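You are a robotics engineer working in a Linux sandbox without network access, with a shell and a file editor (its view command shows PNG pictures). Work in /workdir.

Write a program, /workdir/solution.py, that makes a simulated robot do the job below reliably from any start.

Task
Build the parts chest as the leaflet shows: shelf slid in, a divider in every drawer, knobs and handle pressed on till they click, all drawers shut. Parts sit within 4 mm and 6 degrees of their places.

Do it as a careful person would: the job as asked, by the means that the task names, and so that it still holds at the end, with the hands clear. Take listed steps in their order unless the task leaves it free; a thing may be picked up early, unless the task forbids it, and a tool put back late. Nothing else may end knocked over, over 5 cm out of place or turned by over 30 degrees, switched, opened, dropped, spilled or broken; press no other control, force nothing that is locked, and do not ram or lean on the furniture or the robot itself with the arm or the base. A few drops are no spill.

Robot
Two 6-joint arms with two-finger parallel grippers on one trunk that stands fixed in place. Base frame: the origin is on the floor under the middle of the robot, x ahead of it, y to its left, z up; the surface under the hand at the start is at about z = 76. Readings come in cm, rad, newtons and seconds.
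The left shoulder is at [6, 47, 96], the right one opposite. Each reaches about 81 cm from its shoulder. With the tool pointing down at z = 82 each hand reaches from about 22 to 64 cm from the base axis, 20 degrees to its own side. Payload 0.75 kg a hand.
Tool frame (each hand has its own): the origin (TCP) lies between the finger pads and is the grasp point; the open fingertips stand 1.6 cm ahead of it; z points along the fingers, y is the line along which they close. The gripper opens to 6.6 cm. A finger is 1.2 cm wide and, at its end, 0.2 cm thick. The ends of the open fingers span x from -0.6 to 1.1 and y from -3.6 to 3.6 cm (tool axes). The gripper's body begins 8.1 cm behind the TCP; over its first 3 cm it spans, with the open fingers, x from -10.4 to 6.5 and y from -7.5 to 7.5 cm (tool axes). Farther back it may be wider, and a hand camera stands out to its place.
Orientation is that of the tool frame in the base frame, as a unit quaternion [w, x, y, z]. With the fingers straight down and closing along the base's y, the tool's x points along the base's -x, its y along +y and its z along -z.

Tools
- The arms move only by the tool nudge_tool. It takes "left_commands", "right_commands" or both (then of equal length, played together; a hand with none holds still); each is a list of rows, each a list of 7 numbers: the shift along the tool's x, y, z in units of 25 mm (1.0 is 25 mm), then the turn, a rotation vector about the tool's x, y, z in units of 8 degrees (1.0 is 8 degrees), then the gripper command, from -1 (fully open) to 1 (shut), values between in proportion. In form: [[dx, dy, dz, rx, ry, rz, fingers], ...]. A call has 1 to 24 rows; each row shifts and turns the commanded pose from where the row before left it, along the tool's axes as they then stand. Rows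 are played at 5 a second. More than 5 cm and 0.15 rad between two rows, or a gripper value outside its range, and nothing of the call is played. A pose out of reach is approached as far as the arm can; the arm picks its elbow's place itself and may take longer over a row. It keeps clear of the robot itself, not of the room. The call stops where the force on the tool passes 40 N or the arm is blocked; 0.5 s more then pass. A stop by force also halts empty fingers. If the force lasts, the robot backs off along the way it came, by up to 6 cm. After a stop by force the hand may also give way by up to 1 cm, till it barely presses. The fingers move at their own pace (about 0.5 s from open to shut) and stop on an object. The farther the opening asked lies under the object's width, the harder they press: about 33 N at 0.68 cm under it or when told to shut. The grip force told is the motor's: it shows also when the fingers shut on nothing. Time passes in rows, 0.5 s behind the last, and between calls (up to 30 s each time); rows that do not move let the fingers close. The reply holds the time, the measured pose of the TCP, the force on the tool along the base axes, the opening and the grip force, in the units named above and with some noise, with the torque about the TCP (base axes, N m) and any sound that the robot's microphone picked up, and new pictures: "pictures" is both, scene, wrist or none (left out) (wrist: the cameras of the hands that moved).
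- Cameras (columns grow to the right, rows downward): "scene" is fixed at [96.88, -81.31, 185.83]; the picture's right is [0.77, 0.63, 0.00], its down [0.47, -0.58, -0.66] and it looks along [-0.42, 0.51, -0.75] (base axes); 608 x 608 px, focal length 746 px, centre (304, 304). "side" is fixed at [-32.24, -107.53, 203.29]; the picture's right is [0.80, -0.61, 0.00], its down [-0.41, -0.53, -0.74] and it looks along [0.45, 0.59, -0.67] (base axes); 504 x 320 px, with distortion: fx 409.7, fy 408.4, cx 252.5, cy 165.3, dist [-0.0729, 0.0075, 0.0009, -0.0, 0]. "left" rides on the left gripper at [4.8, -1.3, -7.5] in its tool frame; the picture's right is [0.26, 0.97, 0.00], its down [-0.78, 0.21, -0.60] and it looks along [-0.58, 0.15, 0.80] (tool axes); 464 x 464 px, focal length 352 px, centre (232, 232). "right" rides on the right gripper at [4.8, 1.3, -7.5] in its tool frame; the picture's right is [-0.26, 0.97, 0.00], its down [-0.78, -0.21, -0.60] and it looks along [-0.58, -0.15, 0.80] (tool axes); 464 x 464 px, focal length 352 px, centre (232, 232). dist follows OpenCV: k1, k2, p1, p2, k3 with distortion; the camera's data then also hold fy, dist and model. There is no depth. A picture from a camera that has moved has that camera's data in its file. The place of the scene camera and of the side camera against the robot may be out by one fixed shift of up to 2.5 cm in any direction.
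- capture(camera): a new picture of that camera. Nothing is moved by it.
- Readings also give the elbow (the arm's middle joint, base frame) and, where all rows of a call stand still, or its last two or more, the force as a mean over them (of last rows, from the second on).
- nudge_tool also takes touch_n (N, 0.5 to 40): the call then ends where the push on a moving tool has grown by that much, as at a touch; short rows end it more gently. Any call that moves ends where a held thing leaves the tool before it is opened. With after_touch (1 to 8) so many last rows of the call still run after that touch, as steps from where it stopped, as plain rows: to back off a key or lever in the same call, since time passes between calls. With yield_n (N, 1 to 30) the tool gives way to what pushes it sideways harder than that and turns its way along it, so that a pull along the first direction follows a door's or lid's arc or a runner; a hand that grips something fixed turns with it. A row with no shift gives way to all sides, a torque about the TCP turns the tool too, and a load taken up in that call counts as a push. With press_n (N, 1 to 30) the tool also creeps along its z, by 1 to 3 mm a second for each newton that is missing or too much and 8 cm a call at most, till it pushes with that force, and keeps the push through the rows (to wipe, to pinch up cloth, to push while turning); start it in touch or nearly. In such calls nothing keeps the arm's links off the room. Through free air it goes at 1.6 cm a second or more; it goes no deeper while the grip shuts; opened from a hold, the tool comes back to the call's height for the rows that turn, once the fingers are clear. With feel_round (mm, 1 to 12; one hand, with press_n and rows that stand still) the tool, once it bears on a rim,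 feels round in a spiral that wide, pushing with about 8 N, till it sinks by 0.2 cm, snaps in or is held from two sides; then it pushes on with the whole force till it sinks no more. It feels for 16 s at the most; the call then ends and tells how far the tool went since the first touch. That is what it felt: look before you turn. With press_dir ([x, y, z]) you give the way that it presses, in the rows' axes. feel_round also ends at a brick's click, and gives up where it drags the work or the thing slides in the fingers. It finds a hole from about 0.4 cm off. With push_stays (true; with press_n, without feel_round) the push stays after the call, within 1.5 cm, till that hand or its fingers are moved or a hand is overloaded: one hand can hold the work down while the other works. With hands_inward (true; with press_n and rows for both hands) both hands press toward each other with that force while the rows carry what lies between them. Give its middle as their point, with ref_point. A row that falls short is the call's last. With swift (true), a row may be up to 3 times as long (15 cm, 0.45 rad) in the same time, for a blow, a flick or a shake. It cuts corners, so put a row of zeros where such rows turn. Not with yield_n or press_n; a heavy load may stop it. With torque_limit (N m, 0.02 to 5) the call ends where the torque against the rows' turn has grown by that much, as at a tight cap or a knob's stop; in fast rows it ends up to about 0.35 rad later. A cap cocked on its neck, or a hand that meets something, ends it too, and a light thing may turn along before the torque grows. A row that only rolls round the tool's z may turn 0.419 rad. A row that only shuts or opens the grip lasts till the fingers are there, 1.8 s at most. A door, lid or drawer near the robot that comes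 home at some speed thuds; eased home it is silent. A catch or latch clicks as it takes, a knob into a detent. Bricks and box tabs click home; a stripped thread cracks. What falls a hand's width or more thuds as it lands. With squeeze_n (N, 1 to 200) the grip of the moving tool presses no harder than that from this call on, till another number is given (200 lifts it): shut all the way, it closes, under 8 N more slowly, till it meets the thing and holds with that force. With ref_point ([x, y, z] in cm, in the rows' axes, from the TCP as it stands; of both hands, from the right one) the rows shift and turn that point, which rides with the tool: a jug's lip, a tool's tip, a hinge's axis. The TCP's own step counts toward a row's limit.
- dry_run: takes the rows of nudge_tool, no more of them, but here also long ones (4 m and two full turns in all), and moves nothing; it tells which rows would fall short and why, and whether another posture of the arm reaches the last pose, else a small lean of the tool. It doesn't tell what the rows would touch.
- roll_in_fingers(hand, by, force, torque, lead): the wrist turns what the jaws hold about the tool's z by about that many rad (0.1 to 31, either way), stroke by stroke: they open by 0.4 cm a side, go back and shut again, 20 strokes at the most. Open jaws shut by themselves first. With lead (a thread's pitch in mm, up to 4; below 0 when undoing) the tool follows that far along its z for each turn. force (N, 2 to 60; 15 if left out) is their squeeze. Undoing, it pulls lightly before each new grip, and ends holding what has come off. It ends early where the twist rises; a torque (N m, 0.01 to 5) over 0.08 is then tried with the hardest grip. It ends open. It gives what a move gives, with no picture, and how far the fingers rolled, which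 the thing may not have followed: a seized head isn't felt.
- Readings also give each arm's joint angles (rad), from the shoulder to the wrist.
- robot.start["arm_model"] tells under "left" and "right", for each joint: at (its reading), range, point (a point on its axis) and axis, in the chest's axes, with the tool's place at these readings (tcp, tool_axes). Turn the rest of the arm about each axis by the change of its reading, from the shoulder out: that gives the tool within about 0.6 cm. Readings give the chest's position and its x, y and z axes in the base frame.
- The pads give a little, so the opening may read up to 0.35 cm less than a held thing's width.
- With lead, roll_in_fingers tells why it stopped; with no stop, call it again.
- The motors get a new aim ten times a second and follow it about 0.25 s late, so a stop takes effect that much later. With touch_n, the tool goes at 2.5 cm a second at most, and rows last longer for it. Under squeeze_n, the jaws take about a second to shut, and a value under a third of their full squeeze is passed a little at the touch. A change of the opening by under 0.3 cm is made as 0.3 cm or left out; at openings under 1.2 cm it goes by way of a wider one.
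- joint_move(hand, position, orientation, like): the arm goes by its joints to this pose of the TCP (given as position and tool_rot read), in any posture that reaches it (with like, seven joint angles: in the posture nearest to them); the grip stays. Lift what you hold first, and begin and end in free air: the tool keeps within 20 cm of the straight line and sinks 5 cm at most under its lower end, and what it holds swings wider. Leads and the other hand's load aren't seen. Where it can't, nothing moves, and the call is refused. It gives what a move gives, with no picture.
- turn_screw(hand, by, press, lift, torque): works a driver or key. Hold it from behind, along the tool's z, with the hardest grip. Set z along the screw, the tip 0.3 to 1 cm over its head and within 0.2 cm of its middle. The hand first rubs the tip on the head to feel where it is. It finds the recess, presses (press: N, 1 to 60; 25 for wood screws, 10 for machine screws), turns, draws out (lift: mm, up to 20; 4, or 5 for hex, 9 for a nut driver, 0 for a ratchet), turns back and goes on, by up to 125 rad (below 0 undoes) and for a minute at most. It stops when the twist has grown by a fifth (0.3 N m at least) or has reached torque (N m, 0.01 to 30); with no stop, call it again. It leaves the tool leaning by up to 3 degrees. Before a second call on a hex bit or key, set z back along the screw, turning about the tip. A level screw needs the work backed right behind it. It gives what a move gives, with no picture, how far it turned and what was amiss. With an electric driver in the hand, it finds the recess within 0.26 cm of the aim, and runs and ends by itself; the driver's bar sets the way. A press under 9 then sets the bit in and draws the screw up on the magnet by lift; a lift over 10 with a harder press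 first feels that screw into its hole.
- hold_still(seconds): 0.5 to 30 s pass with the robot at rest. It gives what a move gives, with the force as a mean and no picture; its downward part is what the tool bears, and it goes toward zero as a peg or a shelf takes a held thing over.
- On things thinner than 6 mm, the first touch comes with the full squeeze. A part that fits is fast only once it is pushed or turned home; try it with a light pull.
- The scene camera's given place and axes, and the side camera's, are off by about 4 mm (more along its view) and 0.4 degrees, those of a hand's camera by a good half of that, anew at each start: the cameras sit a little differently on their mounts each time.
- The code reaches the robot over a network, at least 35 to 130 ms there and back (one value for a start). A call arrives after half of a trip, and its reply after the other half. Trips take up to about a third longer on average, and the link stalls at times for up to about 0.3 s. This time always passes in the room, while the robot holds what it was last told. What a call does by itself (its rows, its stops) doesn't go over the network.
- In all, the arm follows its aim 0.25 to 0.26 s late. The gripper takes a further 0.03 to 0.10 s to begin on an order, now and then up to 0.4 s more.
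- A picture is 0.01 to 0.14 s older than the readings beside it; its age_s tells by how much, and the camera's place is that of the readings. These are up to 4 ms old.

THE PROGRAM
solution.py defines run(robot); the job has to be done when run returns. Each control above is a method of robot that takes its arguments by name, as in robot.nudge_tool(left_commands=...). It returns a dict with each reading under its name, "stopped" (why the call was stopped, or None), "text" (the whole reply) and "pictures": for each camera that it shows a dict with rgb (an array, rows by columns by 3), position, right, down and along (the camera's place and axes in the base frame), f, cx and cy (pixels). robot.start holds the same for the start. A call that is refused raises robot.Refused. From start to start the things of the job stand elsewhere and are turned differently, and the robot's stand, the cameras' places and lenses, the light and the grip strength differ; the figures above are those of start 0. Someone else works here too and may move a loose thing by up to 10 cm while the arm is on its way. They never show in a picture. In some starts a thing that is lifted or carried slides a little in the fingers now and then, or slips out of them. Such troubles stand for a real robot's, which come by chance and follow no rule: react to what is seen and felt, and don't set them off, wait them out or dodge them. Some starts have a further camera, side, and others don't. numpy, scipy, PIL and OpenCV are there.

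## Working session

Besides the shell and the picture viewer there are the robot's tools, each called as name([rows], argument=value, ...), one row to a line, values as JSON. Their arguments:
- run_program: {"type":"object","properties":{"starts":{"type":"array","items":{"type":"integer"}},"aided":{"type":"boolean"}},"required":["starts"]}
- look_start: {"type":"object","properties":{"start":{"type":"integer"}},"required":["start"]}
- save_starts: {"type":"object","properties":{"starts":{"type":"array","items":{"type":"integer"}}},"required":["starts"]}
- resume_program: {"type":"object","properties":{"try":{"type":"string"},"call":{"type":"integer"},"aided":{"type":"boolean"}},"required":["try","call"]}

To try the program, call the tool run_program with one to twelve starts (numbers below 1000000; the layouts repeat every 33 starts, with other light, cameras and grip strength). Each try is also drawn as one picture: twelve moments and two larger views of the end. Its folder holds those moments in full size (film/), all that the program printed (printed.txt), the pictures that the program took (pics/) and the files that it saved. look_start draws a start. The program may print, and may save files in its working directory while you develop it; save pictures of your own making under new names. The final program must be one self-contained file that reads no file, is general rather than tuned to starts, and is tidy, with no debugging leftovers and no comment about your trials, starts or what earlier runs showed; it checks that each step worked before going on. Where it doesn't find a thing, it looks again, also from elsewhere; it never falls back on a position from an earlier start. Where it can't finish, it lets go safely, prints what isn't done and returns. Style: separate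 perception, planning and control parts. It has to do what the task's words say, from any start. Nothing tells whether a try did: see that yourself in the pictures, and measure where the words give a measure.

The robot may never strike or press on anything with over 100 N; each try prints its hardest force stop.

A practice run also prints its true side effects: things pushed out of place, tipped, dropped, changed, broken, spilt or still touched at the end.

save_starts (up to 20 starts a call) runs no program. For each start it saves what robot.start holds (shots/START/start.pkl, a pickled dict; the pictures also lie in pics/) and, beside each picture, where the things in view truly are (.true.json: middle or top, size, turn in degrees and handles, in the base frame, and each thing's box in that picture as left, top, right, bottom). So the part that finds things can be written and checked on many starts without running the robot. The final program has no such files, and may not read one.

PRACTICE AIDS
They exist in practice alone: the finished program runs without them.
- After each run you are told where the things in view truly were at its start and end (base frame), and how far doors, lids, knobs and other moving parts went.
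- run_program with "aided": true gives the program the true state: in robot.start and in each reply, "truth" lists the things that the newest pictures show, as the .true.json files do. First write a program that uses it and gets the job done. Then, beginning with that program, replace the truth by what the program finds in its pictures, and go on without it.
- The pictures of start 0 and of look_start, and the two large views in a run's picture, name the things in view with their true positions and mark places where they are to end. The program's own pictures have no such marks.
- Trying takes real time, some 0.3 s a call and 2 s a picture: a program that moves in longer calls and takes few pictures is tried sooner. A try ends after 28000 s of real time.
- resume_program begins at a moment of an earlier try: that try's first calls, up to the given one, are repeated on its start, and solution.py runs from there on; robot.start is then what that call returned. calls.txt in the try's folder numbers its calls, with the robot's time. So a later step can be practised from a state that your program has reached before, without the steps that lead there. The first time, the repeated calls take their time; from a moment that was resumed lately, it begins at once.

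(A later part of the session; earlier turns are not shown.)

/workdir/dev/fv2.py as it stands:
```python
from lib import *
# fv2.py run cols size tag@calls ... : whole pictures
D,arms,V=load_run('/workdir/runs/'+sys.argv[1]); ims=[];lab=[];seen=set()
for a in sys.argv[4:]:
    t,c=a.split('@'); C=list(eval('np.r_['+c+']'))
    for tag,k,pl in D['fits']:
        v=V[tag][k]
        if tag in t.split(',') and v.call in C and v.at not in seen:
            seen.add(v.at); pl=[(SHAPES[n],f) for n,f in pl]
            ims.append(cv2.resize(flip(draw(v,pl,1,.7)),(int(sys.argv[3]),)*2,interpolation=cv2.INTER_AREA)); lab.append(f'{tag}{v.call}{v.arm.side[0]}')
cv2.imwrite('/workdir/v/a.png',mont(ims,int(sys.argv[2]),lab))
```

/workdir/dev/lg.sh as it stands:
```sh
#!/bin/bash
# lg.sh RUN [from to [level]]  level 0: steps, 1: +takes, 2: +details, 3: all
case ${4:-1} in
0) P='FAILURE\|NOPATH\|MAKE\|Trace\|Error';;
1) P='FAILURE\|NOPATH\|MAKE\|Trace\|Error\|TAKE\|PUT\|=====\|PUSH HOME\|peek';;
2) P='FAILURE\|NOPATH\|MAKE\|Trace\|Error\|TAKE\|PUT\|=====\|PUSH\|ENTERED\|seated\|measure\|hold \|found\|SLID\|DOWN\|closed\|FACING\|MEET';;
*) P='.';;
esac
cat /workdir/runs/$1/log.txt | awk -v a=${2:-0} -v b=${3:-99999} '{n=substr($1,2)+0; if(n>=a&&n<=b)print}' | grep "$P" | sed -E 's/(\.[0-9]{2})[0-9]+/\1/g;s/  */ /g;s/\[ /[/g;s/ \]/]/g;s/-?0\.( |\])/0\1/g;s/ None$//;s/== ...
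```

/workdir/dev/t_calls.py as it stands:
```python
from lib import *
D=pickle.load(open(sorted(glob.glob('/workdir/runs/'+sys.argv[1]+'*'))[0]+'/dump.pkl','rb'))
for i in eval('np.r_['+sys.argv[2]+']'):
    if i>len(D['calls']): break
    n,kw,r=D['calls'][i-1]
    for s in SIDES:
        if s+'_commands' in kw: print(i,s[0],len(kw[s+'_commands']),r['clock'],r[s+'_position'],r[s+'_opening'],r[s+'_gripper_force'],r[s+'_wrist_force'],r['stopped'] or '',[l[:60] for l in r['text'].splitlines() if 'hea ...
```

```bash
cd /workdir/dev; W=120 ./lg.sh 028_start163 20 200 3 | grep "TAKE\|PUT\|SIGHT\|ENTERED\|WATCH\|hold\|FAIL\|SLID" | head -42; echo; W=150 ./lg.sh 028_start161 985 1022 3 | grep "MEET\|SIGHT\|ENTERED\|FAIL\|hold\|skew"
```

```text
22 TAKE case left [0 4. 10.19] 292.5 35 0.0 [58.22 9.24 76. -1.76 0]
35 PUT case [56.5 4. 76. 30 0]
43 TAKE shelf right [-2.7 -2.79 0.48] 0 25 0 [59.88 -24.18 77.61 1.43 1.85]
53 hold shelf [-0.22 0.22 0.27 0.63 -0.53 0.84] 0.86 22 1
59 WATCH [-17.31 18.71 13.29]
61 SIGHT shelf lead [-10.29 0.47 0.25] rot [-0.68 0.11 -0.43] ERR [-0.33 0.5 0.23]
66 SIGHT shelf lead [-9.46 0.03 0.38] rot [0.49 -0.21 0] ERR [-0.36 0.53 0.15]
74 SIGHT shelf lead [-8.34 0.39 0.23] rot [0.55 -0.08 -0.96] ERR [-0.33 0.56 0.2]
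74 ENTERED 0.36 of 0.9 [0.39 -0.17]
76 SIGHT shelf lead [-9.99 0.25 -0.22] rot [-0.36 0.37 -0.04] ERR [-0.35 0.52 0.18]
84 SIGHT shelf lead [-9.37 -0.02 0.56] rot [-0.17 -0.87 -0.07] ERR [-0.26 0.55 0.18]
92 SIGHT shelf lead [-8.4 0.19 0.1] rot [-0.3 0.1 -3.51] ERR [-0.26 0.65 0.09]
92 ENTERED 0.3 of 0.9 [0.19 -0.3]
94 SIGHT shelf lead [-9.98 0.14 -0.13] rot [-0.13 -0.01 0.22] ERR [-0.32 0.6 0.15]
102 SIGHT shelf lead [-9.44 -0.02 0.49] rot [0.05 -0.25 -0.01] ERR [-0.39 0.63 0.15]
107 SIGHT shelf lead [-8.33 0.25 0.46] rot [0.31 -0.01 -4.21] ERR [-0.24 0.62 0.14]
107 ENTERED 0.37 of 0.9 [0.25 0.06]
109 SIGHT shelf lead [-9.81 0.36 0.3] rot [0.26 -0.11 0] ERR [-0.26 0.64 0.07]
116 SIGHT shelf lead [-9.54 0.29 0.51] rot [-0.01 -0.08 0.32] ERR [-0.23 0.75 0.09]
124 SIGHT shelf lead [-8.37 0.57 0.34] rot [0.38 1.66 -1.33] ERR [-0.28 0.72 0.24]
124 ENTERED 0.33 of 0.9 [0.57 -0.06]
126 SIGHT shelf lead [-9.77 0.49 0.11] rot [-0.61 -0.72 -0.42] ERR [-0.31 0.68 0.13]
133 SIGHT shelf lead [-9.42 -0.21 0.51] rot [0.19 0.44 -0.3] ERR [-0.28 0.66 0.23]
140 SIGHT shelf lead [-8.49 0.1 0.41] rot [0.04 0.71 -2.88] ERR [-0.23 0.74 0.25]
140 ENTERED 0.21 of 0.9 [0.1 0.01]
142 SIGHT shelf lead [-9.82 -0.15 0.14] rot [-0.29 -0.97 -0.81] ERR [-0.17 0.64 0.15]
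150 SIGHT shelf lead [-9.61 -0.01 0.6] rot [0.47 0.22 0.45] ERR [-0.24 0.68 0.2]
153 SIGHT shelf lead [-8.04 0.48 0.56] rot [0.25 0.37 -2.11] ERR [-0.06 0.77 0.17]
153 ENTERED 0.66 of 0.9 [0.48 0.16]
155 SIGHT shelf lead [-9.76 0.63 0.29] rot [0.03 0.7 -0.5] ERR [-0.08 0.78 0.22]
159 SIGHT shelf lead [-9.56 -0.01 0.22] rot [-0.17 0.21 -0.15] ERR [-0.09 0.76 0.22]
168 SIGHT shelf lead [-8.48 0.08 -0.06] rot [-0.25 0.59 -3.22] ERR [-0.08 0.8 0.26]
168 ENTERED 0.22 of 0.9 [0.08 -0.46]
169 FAILURE the shelf does not go in fit_shelf>slide_in>enter>attempts cpu21 w254
171 PUT shelf [60.5 -50 76. -60 0]
178 hold shelf [-0.01 0.01 -0.03 -0.01 -0.18 0.08] 0.83 23 1

991 SIGHT knob lead [-1.6 0 -1.84] rot [-1.61 -1.8 2.08] ERR [-6.07 16.18 13.44]
995 SIGHT knob lead [-1.51 -0.12 0.1] rot [0.53 0.33 -0.08] ERR [-6. 15.89 15.61]
1001 SIGHT knob lead [-0.51 -0.04 0.04] rot [0.26 1.32 -0.36] ERR [-4.75 15.95 15.66]
1001 ENTERED 0.29 of 0.6 [-0.04 0.04]
1001 skew [-0.15 -0.06 0.09]
1003 SIGHT knob lead [-1.6 -0.45 0.06] rot [0.08 -0.82 0.99] ERR [-6.1 15.61 15.54]
1005 SIGHT knob lead [-2.25 -0.1 0.14] rot [-0.05 0.61 0.62] ERR [-6.92 15.94 15.66]
1011 SIGHT knob lead [-0.48 0.1 -0.01] rot [-0.05 0.74 0.15] ERR [-5.3 16.12 15.53]
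1011 ENTERED 0.32 of 0.6 [0.1 -0.01]
1019 SIGHT knob lead [-1.61 3.27 2.53] rot [0.9 -2.38 0.55] ERR [4.46 16.48 15.94]
1019 FAILURE the right hand cannot reach [48.9 -0.1 85.5] fit_knob>attempts>steer>steer>move>follow>follow>rows_along>joints_for cpu95 w1290
```

```bash
cd /workdir/dev; W=120 ./lg.sh 028_start163 60 67 3 | head -14; python3 t_calls.py 028_start161 1010:1020 | cut -c1-200;  python3 fv2.py 028_start163 4 330 o,w@61,74 m@44:52 h@53
```

```text
61 sighting shelf left [0.06 0.3 -0.22 -0.62 0.13 0.31] 0.86 27
61 sighting case left [0.22 -0.14 0.02 -0.2 0.07 0.4] 0.92 115
61 sighting shelf right [-0.02 -0.01 0.01 -0.05 -0.14 -0.13] 0.86 22
61 sighting case right [0 0 0 0 0 0] 0.0 0
61 trust [0.98 0.95 0.99] 3.6
61 SIGHT shelf lead [-10.29 0.47 0.25] rot [-0.68 0.11 -0.43] ERR [-0.33 0.5 0.23]
65 steer [0.06 0.01 0.05]
66 sighting shelf left [-0.04 0.06 -0.1 0.37 -0.51 0.3] 0.95 30
66 sighting case left [-0.01 -0.04 -0.02 -0.16 0.05 -0.03] 0.95 115
66 sighting shelf right [0 0 0.01 0 -0.07 0] 0.83 23
66 sighting case right [0 0 0 0 0 0] 0.0 0
66 trust [0.97 0.97 1.] 1.1
66 SIGHT shelf lead [-9.46 0.03 0.38] rot [0.49 -0.21 0] ERR [-0.36 0.53 0.15]
1010 r 4 1569.5 [42.71, -5.16, 86.46] 1.55 32.5 [-8.3, -7.2, 0.2]  
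1011 l 1 1570.3 [46.84, 4.04, 86.18] 5.08 33.0 [2.5, -0.5, -1.5]  
1011 r 1 1570.3 [42.72, -5.15, 86.47] 1.55 33.1 [-9.8, -7.0, 0.3]  
1012 l 3 1571.7 [46.8, 4.04, 86.18] 5.08 33.1 [-2.5, 9.0, -0.6]  
1012 r 3 1571.7 [42.73, -5.02, 86.52] 1.55 32.9 [-10.3, -13.0, 1.0]  
1013 l 3 1573.0 [46.8, 4.08, 86.18] 5.08 33.0 [2.5, 13.7, -1.7]  
1013 r 3 1573.0 [42.75, -5.01, 86.52] 1.55 33.2 [-15.4, -19.8, 1.4]  
1014 l 3 1574.2 [46.81, 4.09, 86.18] 5.08 33.5 [3.4, 17.5, -1.4]  
1014 r 3 1574.2 [42.78, -5.01, 86.53] 1.55 32.9 [-17.9, -23.0, 0.8]  
1015 l 3 1575.4 [46.83, 4.11, 86.19] 5.08 32.5 [7.2, 18.0, -1.2]  
1015 r 3 1575.4 [42.79, -5.02, 86.54] 1.55 32.7 [-17.0, -25.6, 0.3]  
1016 r 10 1577.1 [42.93, -5.05, 85.74] 1.55 33.1 [-6.7, -4.2, -0.7] stopped in row 6 (left hand): the arm was blocked; the commanded pose is now the measured one 
1017 l 3 1578.3 [52.37, 10.17, 85.49] 5.08 32.8 [6.2, -2.1, -2.0]  
1017 r 3 1578.3 [42.95, -5.03, 85.76] 1.55 33.5 [-5.5, -3.7, -0.9]  
1018 r 9 1580.8 [45.22, 1.02, 87.03] 1.55 33.9 [-12.4, -10.1, -0.8]  
1019 l 1 1581.6 [52.33, 10.19, 85.46] 5.08 33.1 [4.1, -1.5, -2.0]  
1019 r 1 1581.6 [45.23, 1.04, 87.04] 1.55 33.0 [-11.3, -9.8, 1.0]  
```

View /workdir/v/a.png

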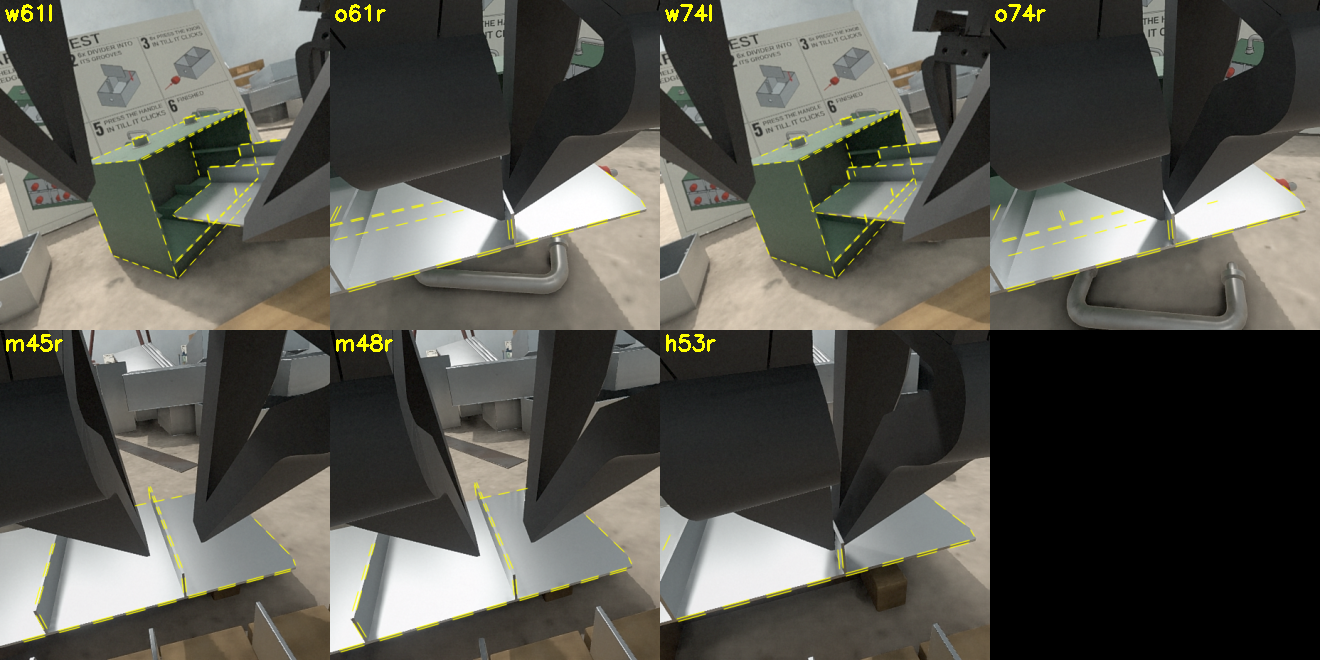

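```bash
cd /workdir/dev; wc -l src/*; cat src/60*
```

```text
    19 src/00_head.py
   130 src/10_geometry.py
   136 src/20_kinematics.py
   197 src/25_shapes.py
   194 src/30_views.py
   205 src/40_edges.py
   281 src/45_finding.py
   138 src/47_stock.py
    63 src/48_closeup.py
    76 src/50_relief.py
    99 src/52_grips.py
   261 src/55_routes.py
   212 src/56_paths.py
   134 src/57_fittings.py
   129 src/58_stations.py
   212 src/60_control.py
   351 src/70_skills.py
   167 src/75_docking.py
   277 src/80_job.py
  3281 total
# ---------------------------------------------------------------------------
# Control: one hand, steered in its true pose against friction and sag
# ---------------------------------------------------------------------------

FRICTION_LAG = np.array([0.0045, 0.011, 0.0035, 0.004, 0.002, 0.004])
MOVE_COST = np.array([4.0, 10.0, 4.0, 4.0, 3.0, 2.0])
STIFFNESS = np.array([85.0, 180.0, 250.0, 45.0, 90.0, 20.0]) * 100
MAX_ROWS = 24


class Hand:
    """Keeps track of where a hand is and where its motors aim, and moves it.

    held is the thing in it, hold that thing's frame in the tool's and origin the pose at which it was lifted.
    refuge is a pose in free air to which the hand can go straight back.
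    """

    def __init__(self, rig, side, start):
        self.rig, self.side = rig, side
        self.arm = Arm(side, start)
        self.read(start)
        self.aim = self.motors.copy()
        self.sag, self.push, self.lead = np.zeros((3, 6))
        self.set_opening(self.opening)
        self.held = self.hold = self.grip = self.origin = self.refuge = None

    def read(self, reply):
        self.motors = self.arm.motor_angles(reply)
        self.opening = reply[self.side + "_opening"]
        self.force = np.array(reply[self.side + "_wrist_force"], float)

    @property
    def q(self):
        return self.motors + self.arm.offsets

    @property
    def tool(self):
        return self.arm.forward(self.q)

    @property
    def body(self):
        return body_balls(self.arm, self.tool, self.opening)

    def feels_thing(self):
        return max(0.03, self.grip.width - 0.45) < self.opening < self.grip.width + self.grip.slack + 0.25

    def joints_for(self, tools):
        q = self.arm.solve(np.array(tools))
        if np.any(self.arm.room(q) < -0.03):
            raise Failure(f"the {self.side} hand cannot reach {np.round(tools[-1][:3, 3], 1)}")
        return q

    def rows_through(self, aims):
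        """Rows that take the motors' aim through these joint angles."""
        rows, last = [], self.arm.forward(self.aim)
        for aim in aims:
            goal = self.arm.forward(aim)
            whole = difference(last, goal)
            parts = int(max(np.linalg.norm(whole[:3]) / 4.9, np.linalg.norm(whole[3:]) / 0.147)) + 1
            for _ in range(parts):
                step = np.r_[last[:3, :3].T @ whole[:3] / 2.5, last[:3, :3].T @ whole[3:] / (8 * DEG)]
                rows.append([*map(float, step / parts), self.fingers])
                last = nudged(last, whole / parts)
            self.aim = aim
        return rows

    def aims_along(self, path):
        """Motor aims for a path of true joint angles: each leads its joint by what friction holds back."""
        aims, last = [], self.q
        lead = np.clip(self.aim + self.sag - self.push - self.motors, -FRICTION_LAG, FRICTION_LAG)
        for q in path:
            moving = np.abs(q - last) > 0.0007
            lead = np.where(moving, FRICTION_LAG * np.sign(q - last), 0.6 * lead)
            aims.append(q - self.arm.offsets - self.sag + self.push + lead)
            last = np.where(moving, q, last)
        self.lead = lead
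        return aims

    def learn_sag(self, share):
        """Joints that were led to their place show by their miss how far they hang."""
        led = np.abs(self.lead) >= FRICTION_LAG
        self.sag += np.where(led, share, 0.0) * (self.motors - self.aim + self.lead - self.sag)

    def rows_along(self, legs):
        """Rows along legs of true tool poses, with a pause after each."""
        aims = iter(self.aims_along(self.joints_for(np.vstack(legs))))
        return [row for leg in legs for row in self.rows_through([next(aims) for _ in leg]) + self.still(1)]

    def follow(self, legs, **options):
        return self.rig.follow({self: legs}, **options)

    def move(self, goal, step=2.0, **options):
        return self.follow([straight(self.tool, goal, step)], **options)

    def bear(self, goals, step):
        """Moves through poses at which the hand may be held up, so that its misses tell nothing of its sag."""
        legs = [straight(start, end, step) for start, end in zip([self.tool, *goals], goals)]
        self.rig.run({self: self.rows_along(legs)})

    def still(self, count):
        return [[0.0] * 6 + [self.fingers]] * count

    def correction(self, goal, within, point, loose, turn):
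        """The cheapest change of the joints that takes a point of the tool to its place; None if it is there.

        Along the direction loose the point may be farther off.
        """
        scale = np.diag([0, 0, 0, 1 / turn, 1 / turn, 1 / turn])
        scale[:3, :3] = (np.eye(3) - 0.7 * np.outer(loose, loose)) / within
        here = self.tool @ pose(point)
        miss = scale @ difference(here, goal @ pose(point))
        if np.linalg.norm(miss[:3]) < 1 and np.linalg.norm(miss[3:]) < 1:
            return None
        slopes = scale @ self.arm.jacobian(self.q, here[:3, 3])
        return np.linalg.solve(slopes.T @ slopes + np.diag((6 * MOVE_COST) ** 2), slopes.T @ miss)

    def steer(self, goal, within, tries, step=2.0, point=FINGERTIP, loose=0 * Z, turn=1.0 * DEG):
        """Moves to a pose and corrects until a point of the tool is that near its place."""
        if distance(self.tool, goal) > 0.5:
            self.move(goal, step)
        for _ in range(tries):
            change = self.correction(goal, within, point, loose, turn)
            if change is None:
                return
            self.rig.run({self: self.rows_through(self.aims_along([self.q + change]))})
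            self.learn_sag(0.5)

    def rows_to_push(self, force, point):
        """Rows that offset the motors' aim so that the tool exerts a force at a point."""
        push = self.arm.jacobian(self.q, point)[:3].T @ force / STIFFNESS
        aims = [self.aim + (push - self.push) * share for share in (1 / 3, 2 / 3, 1)]
        self.push = push
        return self.rows_through(aims)

    def rows_to_twist(self, turn, point):
        """Rows that turn the tool to and fro about a point."""
        change = np.linalg.solve(self.arm.jacobian(self.q, point), np.r_[0, 0, 0, turn])
        return self.rows_through([self.aim + change * share for share in (0.5, 1, 0, -1, 0, 1, 0, -1, -0.5, 0)])

    def feel_round(self, way):
        """Presses lightly one way and circles until what the hand holds sinks in."""
        reply = self.rig.play({self: self.still(2)}, press_n=9, feel_round=4, press_dir=[*map(float, way @ self.tool[:3, :3])])
        log("FEEL", extras(reply))
        self.aim = self.motors.copy()

    def set_opening(self, width):
        self.fingers = float(np.clip(1 - 2 * width / FULL_OPENING, -1, 1))

    def open_to(self, width, **options):
        self.set_opening(width)
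        return self.rig.play({self: self.still(1)}, **options)

    def release(self):
        opening = max(self.grip.opening, self.opening + 0.7)
        self.held = self.hold = self.grip = None
        self.open_to(opening)

    def look(self):
        return self.rig.look(self)[0]

    def move_and_look(self, goal, step=2.0):
        return self.rig.views(self.move(goal, step, rest=1, pictures="wrist"))[0]


class Rig:
    """The robot with both its hands, and the count of the clicks that it has heard."""

    def __init__(self, robot):
        self.robot, self.clicks = robot, 0
        self.hands = {side: Hand(self, side, robot.start) for side in SIDES}

    def play(self, rows, pictures="none", **options):
        """Plays rows of one or both hands, in as many calls as that takes, until one is stopped."""
        count = max(map(len, rows.values()))
        rows = {hand: own + hand.still(count - len(own)) for hand, own in rows.items()}
        for first in range(0, count, MAX_ROWS):
            commands = {hand.side + "_commands": own[first:first + MAX_ROWS] for hand, own in rows.items()}
            last = first + MAX_ROWS >= count
            try:
                reply = self.robot.nudge_tool(**commands, pictures=pictures if last else "none", **options)
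            except self.robot.Refused as refusal:
                reply = dict(self.robot.hold_still(seconds=0.5), stopped=f"refused: {refusal}")
            self.clicks += "snap" in reply["text"]
            for hand in self.hands.values():
                hand.read(reply)
            if reply["stopped"] or "out of reach" in reply["text"]:
                for hand in rows:
                    hand.aim, hand.push = hand.motors.copy(), np.zeros(6)
                reply["stopped"] = reply["stopped"] or "out of reach"
                break
        return reply

    def run(self, rows, **options):
        """Plays rows that nothing should stop."""
        reply = self.play(rows, **options)
        if reply["stopped"]:
            raise Failure(reply["stopped"])
        return reply

    def follow(self, paths, rest=0, **options):
        """Moves one or both hands along legs of tool poses."""
        reply = self.run({hand: hand.rows_along(legs) + hand.still(rest) for hand, legs in paths.items()}, **options)
        for hand in paths:
            hand.learn_sag(0.7)
        return reply

    def views(self, reply):
        return [View(reply["pictures"][side], hand.arm, hand.motors, hand.opening)
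                for side, hand in self.hands.items() if side in reply["pictures"]]

    def look(self, *hands):
        return self.views(self.run({hand: hand.still(1) for hand in hands}, pictures="wrist"))
```

```bash
cd /workdir/dev; cat src/70* src/75*
```

```text
# ---------------------------------------------------------------------------
# Control: looking for things, taking them and putting them down
# ---------------------------------------------------------------------------

# TCP x, distance to the hand's own side, z; then yaw, pitch and lean toward the middle, in degrees
TOUR = [((36, 3, 101), (5, 0, 0)), ((44, 8, 101), (55, 5, 0)), ((50, 12, 98), (-70, -10, 22)),
        ((50, 12, 102), (35, 14, 0)), ((33, 18, 102), (10, -16, 0)), ((51, 22, 103), (25, 0, 0)),
        ((45, 30, 94), (120, -12, -25)), ((33, 33, 102), (10, -18, 0)), ((43, 42, 103), (15, 10, 0)),
        ((42, 60, 99), (85, -8, -12)), ((35, 54, 102), (0, -10, 6)), ((43, 40, 95), (-80, -5, 12))]
PARKED = ((30, 38, 104), (15, 0, 0))
MOST_SLIDE = 1.3


class Moved(Failure):
    """A thing is found to stand otherwise than the plan supposed."""


def stop_pose(hand, stop):
    (x, y, z), (yaw, pitch, lean) = stop
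    sign = hand.arm.sign
    return pose((x, sign * y, z), tool_axes(-sign * yaw * DEG, pitch * DEG, -sign * lean * DEG))


class Worker:
    """The robot with what it knows of the bench."""

    def __init__(self, rig):
        self.rig, self.world = rig, World()
        self.right, self.left = self.hands = rig.hands["right"], rig.hands["left"]

    @property
    def held(self):
        return [hand.held for hand in self.hands if hand.held]

    @property
    def free_hands(self):
        return [hand for hand in self.hands if not hand.held]

    @property
    def free_arms(self):
        return [hand.arm for hand in self.free_hands]

    def other(self, hand):
        return self.left if hand is self.right else self.right

    def relief(self, *without):
        return Relief(self.world, *self.held, *without)

    def go(self, hand, goal, opening=None, **options):
        """Moves a hand through free air, clear of the things and of the other hand, and opens it on the way."""
        rising, crossing, landing = plan_path(hand.arm, self.relief(), self.other(hand).body, hand.tool, goal,
                                              [hand.opening] + [opening] * bool(opening), hand.held, hand.hold)
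        hand.refuge = None
        if rising:
            hand.follow(rising)
        if opening:
            hand.set_opening(opening)
        if landing:
            hand.follow(crossing)
            hand.steer(crossing[-1][-1], 0.3, 1, turn=2 * DEG)
        reply = hand.follow(landing or crossing, **options)
        hand.refuge = goal
        return reply

    def park(self, hand):
        if distance(hand.tool, stop_pose(hand, PARKED)) > 5:
            self.go(hand, stop_pose(hand, PARKED))

    def travel(self, hand, goal, opening=None, **options):
        if not self.other(hand).held:
            with contextlib.suppress(NoWay):
                self.park(self.other(hand))
        return self.go(hand, goal, opening, **options)

    def travel_and_look(self, hand, goal, opening=None):
        return self.rig.views(self.travel(hand, goal, opening, rest=1, pictures="wrist"))[0]

    def tour(self):
        """Pictures of the bench from high above it, taken by the hands that are free."""
        views = []
        for hand in self.free_hands:
            hand.set_opening(FULL_OPENING)
            hand.refuge = None
        for stops in zip(TOUR, TOUR[6:] + TOUR[:6]):
            paths = {hand: [swing(hand.arm, hand.tool, stop_pose(hand, stop))]
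                     for hand, stop in zip(self.hands, stops) if not hand.held}
            views += self.rig.views(self.rig.follow(paths, rest=2, pictures="wrist"))
        keep("tour", views)
        return views

    def peeks(self, places):
        """Pictures of some places on the bench from low down, from each hand that can get them."""
        views, sights = [], np.c_[places, np.full(len(places), TABLE_Z + KNOB_RADIUS)]
        for hand in self.free_hands:
            with contextlib.suppress(NoWay):
                parked = body_balls(self.other(hand).arm, stop_pose(self.other(hand), PARKED), FULL_OPENING)
                goal = plan_watch(hand.arm, self.relief(), Solids(self.world.placed()),
                                  [self.other(hand).body if self.other(hand).held else parked], sights, [-Z])
                views.append(self.travel_and_look(hand, goal))
        keep("peek", views)
        return views

    def survey(self):
        """Takes stock of the bench; where parts are lacking it looks again from elsewhere."""
        world, views = self.world, self.tour()
        if world.edge is None:
            gap, count = calibrate({hand.side: hand.arm for hand in self.hands}, views)
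            log("calibration", gap, count)
            if gap > 0.25 or count < 100:
                raise Failure("the hands' pictures of the bench do not agree")
            for hand in self.hands:
                hand.arm.bench_colour = bench_colour([view for view in views if view.arm is hand.arm])
        take_stock(world, views, self.held)
        places = [thing.frame[None, :2, 3] for thing in world.lost] + [world.blind[::20]] * bool(len(world.blind))
        more = [view for spot in places for view in self.peeks(spot)]
        if more:
            take_stock(world, views + more, self.held)
        for hand in self.free_hands:
            self.park(hand)

    def blockers(self, view, *without):
        """What may hide things in a picture, but for the fingers of the hand that took it."""
        return ([entry for entry in self.world.placed(*without) if entry[0] in (CASE, DRAWER, SHELF, DIVIDER, KNOB)]
                + [(hand_shape(round(hand.opening, 1)), hand.tool) for hand in self.hands if hand.arm is not view.arm])

    def measure(self, thing, view):
        """The frame of a thing on the bench as one camera sees it; what is known of its place follows."""
        frame = fit_standing(thing, view, self.blockers(view, thing))
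        if frame is None:
            self.world.lose(thing)
            raise Failure(f"the {thing.shape.name} is not where it was")
        thing.frame = frame if thing.askew or thing.shape is SHELF else along_bench(thing.frame, frame)
        return frame

    def measure_hold(self, hand, view):
        """Finds the thing between the fingers anew, and tells whether it shows there.

        The case only swivels, and rights itself as it is set down.
        """
        thing = hand.held
        if thing.shape is CASE:
            return True
        frame = fit_held(thing, view.tool @ hand.hold, view, self.blockers(view, thing))
        if frame is not None:
            thing.frame, hand.hold = frame, inverse(view.tool) @ frame
        return frame is not None

    def check_hold(self, hand, view):
        """A drawer that has slid to the very fingertips has to be put down and taken again."""
        seen = self.measure_hold(hand, view)
        if hand.held.shape is DRAWER and not (seen and distance(inverse(hand.hold), hand.grip.pose) < MOST_SLIDE):
            raise Failure("the drawer has slid in the fingers")

    def close_on(self, hand, thing, grip):
        hand.grip, planned = grip, thing.frame
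        over, up = clearing_height(thing, grip), planned[:3, 2] if grip in WALL_GRIPS else Z
        view = self.travel_and_look(hand, hovering(planned @ grip.approach, over + 1.7, up), grip.opening)
        for last in (False, True):
            seen = self.measure(thing, view)
            change = difference(planned, seen)
            if np.linalg.norm(change[:3]) > 1.2 or np.linalg.norm(change[3:]) > 12 * DEG:
                hand.move(hand.refuge)
                hand.grip = None
                raise Moved(f"the {thing.shape.name} has moved")
            goal = seen @ grip.approach
            hand.steer(hovering(goal, over, up), 0.15, 3)
            view = None if last else hand.look()
        hand.steer(goal, 0.15, 3, step=1.0)
        log("at grip", dd(goal, hand.tool))
        hand.open_to(0)
        log("closed", hand.opening)
        if not hand.feels_thing():
            raise Failure(f"the fingers missed the {thing.shape.name}")
        off = difference(inverse(hand.tool) @ seen, inverse(grip.approach))
        hand.held, hand.hold = thing, nudged(inverse(grip.pose), -off * (1, 0, 1, 0, 1, 0))

    def take(self, hand, thing, grip):
        log("TAKE", thing.shape.name, hand.side, grip.tips, grip.yaw, grip.pitch, grip.lean, desc(thing.frame))
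        self.close_on(hand, thing, grip)
        for part in thing.parts(SHELF) + thing.parts(DRAWER):
            part.home, part.shaken = False, (part.shaken or part.home) and not thing.parts(DRAWER)
        before, after = (apply(frame, thing.underside)[:, 2].min() for frame in (thing.frame, hand.tool @ hand.hold))
        hand.refuge = hand.origin = hand.arm.within_reach(shifted(hand.tool, Z * (1.9 + max(0.0, before - after))))
        hand.steer(hand.origin, 0.4, 3, step=1.0, turn=2.5 * DEG)
        self.check_hold(hand, hand.look())

    def put(self, hand, frame):
        thing = hand.held
        log("PUT", thing.shape.name, desc(frame))
        above = hand.arm.within_reach(shifted(setting_down(frame[None], hand.hold, hand.grip.opening)[0], Z * 1.6))
        try:
            self.measure_hold(hand, self.travel_and_look(hand, above))
        except NoWay:
            self.world.shunned.append(frame)
            raise
        goal = setting_down(frame[None], hand.hold, hand.grip.opening)[0]
        hand.move(shifted(goal, Z * 0.4), 1.0)
        hand.bear([shifted(goal, -Z * (0.5 if thing.shape is CASE else 0.1))], 0.5)
        thing.frame = along_bench(frame, hand.tool @ hand.hold)
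        hand.refuge = hand.arm.within_reach(hovering(hand.tool, clearing_height(thing, hand.grip) + 1.7))
        hand.release()
        self.measure(thing, hand.move_and_look(hand.refuge))

    def put_down(self, hand, worth=None):
        for _ in range(5):
            spot = plan_put(hand.arm, self.world, hand.held, hand.hold, hand.grip.opening, worth)
            with contextlib.suppress(NoWay):
                return self.put(hand, spot)
        raise NoWay(f"no clear path to put down the {hand.held.shape.name}")

    def carry(self, thing, arm, grip, spot):
        self.take(self.rig.hands[arm.side], thing, grip)
        self.put(self.rig.hands[arm.side], spot)
        thing.setbacks = min(thing.setbacks, 1)

    def make_room(self, thing, plan, *spared):
        """Moves a neighbour that hinders a plan for a thing."""
        others = [other for other in self.world.things if movable(other) and other not in (thing, *spared, *self.held)]
        other, worth = plan_room(self.free_arms, self.world, thing, others, plan)
        log("MAKE ROOM for", thing.shape.name, other.shape.name)
        self.shift(other, worth, thing, *spared)

    def make_room_at(self, thing, worth):
        """Moves a neighbour for whose sake nothing can be done with a thing where it stands."""
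        def plan(world):
            if worth(Relief(world, thing), thing.frame[None])[0] == np.inf:
                raise NoWay(f"no room at the {thing.shape.name}")
        self.make_room(thing, plan)

    def open_up(self, thing, worth):
        """If nothing can be done with a thing where it stands, moves a neighbour or, failing that, the thing."""
        for _ in range(4):
            if worth(self.relief(thing), thing.frame[None])[0] < np.inf:
                return
            try:
                self.make_room_at(thing, worth)
            except NoWay:
                self.shift(thing, worth)

    def shift(self, thing, worth, *spared):
        """Moves a thing, in as many moves as that takes, to a place where worth is low."""
        def plan(world):
            return plan_move(self.free_arms, world, thing, worth)

        for _ in range(12):
            try:
                move = plan(self.world)
            except NoWay:
                if len(spared) > 1:
                    raise
                self.make_room(thing, plan, *spared)
                continue
            if move is None:
                return
            clearing = thing.shape is CASE and plan_clearing(self.free_arms, self.world, thing, move[2])
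            if clearing:
                log("MAKE WAY", clearing[0].shape.name)
                self.shift(*clearing, thing)
                continue
            with contextlib.suppress(Moved):
                self.carry(thing, *move)
        raise Failure(f"the {thing.shape.name} does not get where it is needed")

    def best_way(self, thing, ways):
        """The hand and the grip of the best of the ways (arm, grip, cost of going on) to take a thing."""
        costs = way_costs(ways, self.relief(thing), thing.frame[None])[0]
        if costs.min() == np.inf:
            raise NoWay(f"no way to take the {thing.shape.name}")
        arm, grip, _ = ways[costs.argmin()]
        return self.rig.hands[arm.side], grip

    def fetch(self, thing, ways):
        """Takes a thing in one of the ways, after moving it if need be; returns the hand."""
        if not ways:
            raise NoWay(f"no way to fit the {thing.shape.name}")
        for _ in range(3):
            self.shift(thing, functools.partial(readiness, ways))
            hand, grip = self.best_way(thing, ways)
            with contextlib.suppress(Moved):
                self.take(hand, thing, grip)
                return hand
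        raise Failure(f"the {thing.shape.name} keeps moving")

    def press(self, hands, way, point, forces, twist=0.0):
        """Pushes harder and harder until it clicks, and tells if it did. A second hand backs the work.

        If that does not do it, a twist under the load may free a pin that binds.
        """
        clicks = self.rig.clicks

        def push(force):
            reply = self.rig.play({hand: hand.rows_to_push(sign * force * way, point) for hand, sign in zip(hands, (1, -1))})
            log("PUSH", force, hands[0].tool[:3, 3], hands[0].force, extras(reply))
            return reply["stopped"]

        for force in forces:
            if push(force) or self.rig.clicks > clicks:
                break
        else:
            if twist:
                self.rig.play({hands[0]: hands[0].rows_to_twist(twist * way, point)})
                log("PUSH twist", self.rig.clicks > clicks)
        push(0)
        return self.rig.clicks > clicks

    def back_out(self, hand):
        """Brings a hand into free air after a failure; if it has no thing any more, that is lost."""
        if hand.grip:
            hand.arm.setbacks[hand.grip] += 1
            if hand.held and not hand.feels_thing():
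                hand.held.frame = hand.tool @ hand.hold
                self.world.lose(hand.held)
            if hand.held not in self.world.things:
                hand.release()
        hand.push = np.zeros(6)
        with contextlib.suppress(Failure):
            hand.move(hand.arm.within_reach(shifted(hand.tool, 2 * Z)) if hand.refuge is None else hand.refuge)

    def regroup(self):
        """Frees the hands and looks the bench over. A divider would not stand, so it stays in the hand."""
        for hand in self.hands:
            self.back_out(hand)
        for hand in self.hands:
            if hand.held and hand.held.shape is DIVIDER:
                self.travel(hand, hand.arm.within_reach(shifted(hand.origin, 2.5 * Z)))
            elif hand.held:
                self.put_down(hand)
        for hand in self.free_hands:
            self.withdraw(hand)
        self.survey()

    def withdraw(self, hand):
        """Parks a hand, by way of a place straight above if no path is found."""
        try:
            self.park(hand)
        except NoWay:
            hand.move(hand.arm.within_reach(shifted(hand.tool, 6 * Z)))
            self.park(hand)

    def let_go(self):
        """Puts down whatever the hands hold and takes them out of the way."""
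        for hand in self.hands:
            with contextlib.suppress(Failure):
                self.back_out(hand)
                if hand.held:
                    self.put_down(hand)
            with contextlib.suppress(Failure):
                if hand.held:
                    self.rig.play({hand: hand.rows_along([straight(hand.tool, shifted(hand.tool, -12 * Z), 0.5)])}, touch_n=6)
                    hand.release()
                self.withdraw(hand)
# ---------------------------------------------------------------------------
# Control: bringing a held part into its seat by sight
# ---------------------------------------------------------------------------

DITHER = [(0, 0), (0, 0), (0, 0), (1, 0), (-1, 0), (0, 1), (0, -1)]
RIM_DEPTH = 0.1


class Docking:
    """Steers the part in a hand to its seat on a target that stands on the bench or is in the other hand.

    way is the direction in which it goes in, tips are its foremost points and lead is their middle. The two
    arms' ideas of the room differ a little: anchor is the target's frame as the part's own hand sees it.
    skew is how much farther along the camera's line of sight the part has been felt to be than it looks.
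    """

    def __init__(self, worker, hand, target, seat, way, *tips):
        self.worker, self.hand, self.part, self.target = worker, hand, hand.held, target
        self.seat, self.way, self.tips, self.lead = seat, way, np.array(tips, float), np.mean(tips, axis=0)
        self.anchor, self.doubt, self.skew = target.frame, 2.0, 0 * Z
        self.other = worker.other(hand)
        self.watched = self.other.held is target

    def goal(self, offset):
        """The tool's pose with the part at an offset from its seat."""
        return self.anchor @ shifted(self.seat, offset - self.skew) @ inverse(self.hand.hold)

    def tip_offsets(self):
        """How far the tips are from their seated places, along the target's axes."""
        self.follow_target()
        here = inverse(self.anchor) @ self.hand.tool @ self.hand.hold
        return apply(here, self.tips) - apply(self.seat, self.tips) + self.skew

    def offset(self):
        return self.tip_offsets().mean(0)

    def follow_target(self):
        if self.other.held is self.target:
            frame = self.other.tool @ self.other.hold
            self.anchor, self.target.frame = frame @ inverse(self.target.frame) @ self.anchor, frame

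    def post_watcher(self, offsets, sights, bearings):
        """Sends the free hand to look at some points of the target, best along one of the bearings."""
        hand, watcher, worker = self.hand, self.other, self.worker
        tools = [self.goal(offset) for offset in offsets]
        blockers = Solids(worker.world.placed(self.part) + self.part.placed(tools[0] @ hand.hold)
                          + [(hand_shape(round(hand.opening, 1)), tools[0])])
        bodies = [body_balls(hand.arm, tool, hand.opening) for tool in [hand.tool] + tools]
        with contextlib.suppress(NoWay):
            goal = plan_watch(watcher.arm, worker.relief(), blockers, bodies, apply(self.anchor, sights),
                              [self.anchor[:3, :3] @ unit(bearing) for bearing in bearings])
            log("WATCH", dd(self.anchor, goal @ watcher.arm.mount)[:3])
            worker.go(watcher, goal, FULL_OPENING)
            self.watched = True

    def sight(self, spread):
        """Measures the part and the target in the pictures of both hands; returns the pictures."""
        hand, other, part, target = self.hand, self.other, self.part, self.target
        views = self.worker.rig.look(*[hand, other][:1 + self.watched])
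        self.follow_target()
        part.frame = hand.tool @ hand.hold
        slides = held_ways(part.shape, hand.tool, part.frame, 0.15, 2 * DEG)
        moves = (held_ways(target.shape, other.tool, target.frame, 0.15, 2 * DEG) if other.held is target
                 else level_ways(spread, 8 * spread * DEG) + tilting_ways(0.06, 0.15 * DEG))
        apart, none = free_ways(0.15 * self.doubt, 0.35 * DEG * self.doubt), np.zeros((6, 6))
        part_ways, target_ways = np.vstack([slides, none, none]), np.vstack([none, moves, none])
        anchor_ways = np.vstack([none, moves, ways_about(apart, part.frame, self.anchor)])
        sightings = []
        for view in views:
            if view.arm is hand.arm:
                pair = [(part.look, part.frame, part_ways), (target.look, self.anchor, anchor_ways)]
            else:
                pair = [(part.look, target.frame @ inverse(self.anchor) @ part.frame,
                         np.vstack([slides, none, -apart])), (target.look, target.frame, target_ways)]
            others = self.worker.blockers(view, part, target)
            sightings += [(shape, frame, view, others + [before[:2]], ways)
                          for (shape, frame, ways), before in zip(pair, pair[::-1])]
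        mix, qualities = fit_together(sightings)
        for view, pair in zip(views, zip(qualities[::2], qualities[1::2])):
            holder = hand if view.arm is hand.arm else other
            support, count = pair[holder is other]
            if holder.held and support < 0.5 and count >= 12:
                self.worker.measure_hold(holder, view)
                raise Failure(f"the {holder.held.shape.name} has slid in the fingers")
        if not any(support > 0.55 and count >= 10 for support, count in qualities[1::2]):
            raise Failure(f"the {target.shape.name} is not seen where it was")
        part.frame = nudged(part.frame, mix @ part_ways)
        target.frame, self.anchor = nudged(target.frame, mix @ target_ways), nudged(self.anchor, mix @ anchor_ways)
        if not self.watched:
            target.frame = self.anchor
        hand.hold = inverse(hand.tool) @ part.frame
        if other.held is target:
            other.hold = inverse(other.tool) @ target.frame
        self.doubt = max(0.5, self.doubt / 2)
        report(self, views)
        return views

    def move(self, *offsets, step=0.8):
        self.follow_target()
        self.hand.bear([self.goal(offset) for offset in offsets], step)

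    def steer(self, offset):
        """Moves the part to an offset from its seat, with its leading point exactly on the line."""
        self.follow_target()
        self.hand.steer(self.goal(offset), 0.06, 6, 0.8, apply(self.hand.hold, self.lead),
                        self.anchor[:3, :3] @ self.way, 0.6 * DEG)
        log("steer", self.offset() - offset)

    def feel_depth(self, error):
        """Only one camera sees a knob, and judges its distance poorly: a pin that bears on the rim tells it better."""
        eye = apply(inverse(self.anchor) @ self.hand.tool, self.hand.arm.mount[:3, 3])
        ray = apply(self.seat, self.lead) + self.offset() - eye
        self.skew = self.skew + ray * np.clip(error, -0.15, 0.4) / (ray @ self.way)
        log("skew", self.skew)

    def attempts(self, mouth, entry, play):
        """Takes the leading point into the mouth, which lies that far before the seat, time after time.

        entry lists the points of its way in, told from the mouth; it is lined up at the first. Pauses whenever
        the leading point is seen well past the mouth and the tips are off their way by less than play.
        """
        sideways = np.array([axis for axis in np.eye(3) if axis @ self.way == 0])
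        entry, door = np.array(entry, float), -mouth * self.way

        def astray():
            return np.linalg.norm((self.tip_offsets() - entry[-1]) @ sideways.T, axis=1).max()

        def entered():
            self.sight(0.25)
            depth = (self.offset() - door) @ self.way
            log("ENTERED", round(depth, 2), "of", entry[-1] @ self.way, ((self.tip_offsets() - entry[-1]) @ sideways.T).ravel())
            return depth > 0.5 * entry[-1] @ self.way and astray() < play

        for dither in DITHER:
            line = door + 0.4 * play * (dither @ sideways)
            for back, spread in ((0.5, 0.25), (0, 0.1)):
                self.sight(spread)
                self.steer(line + entry[0] - back * self.way)
            self.move(*line + entry[1:], step=0.4)
            inside = entered()
            if not inside and self.part.shape is HANDLE and astray() < play:
                self.hand.feel_round(self.anchor[:3, :3] @ self.way)
                inside = entered()
            if inside:
                yield
            elif self.part.shape is KNOB:
                self.feel_depth(RIM_DEPTH - (self.offset() - door) @ self.way)
            self.hand.move(self.goal(self.offset() - self.way * ((self.offset() - door) @ self.way + 1.2)), 0.8)
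        raise Failure(f"the {self.part.shape.name} does not go in")

    def enter(self, mouth, entry, play):
        next(self.attempts(mouth, entry, play))

    def press(self, forces, twist=0.0):
        hands = [self.hand] + [self.other] * (self.other.held is self.target)
        point = apply(self.hand.tool @ self.hand.hold, self.lead)
        return self.worker.press(hands, self.anchor[:3, :3] @ self.way, point, forces, twist)

    def leave(self, short, *retreat):
        """Lets go of the part, which is that much short of its seat, and draws the hand back by way of some offsets."""
        hand = self.hand
        self.worker.world.fit(self.part, self.target, self.seat, -short * self.way)
        stops = [hand.arm.within_reach(shifted(hand.tool, offset)) for offset in retreat]
        hand.refuge = stops[-1]
        hand.release()
        for stop in stops:
            hand.move(stop)
```

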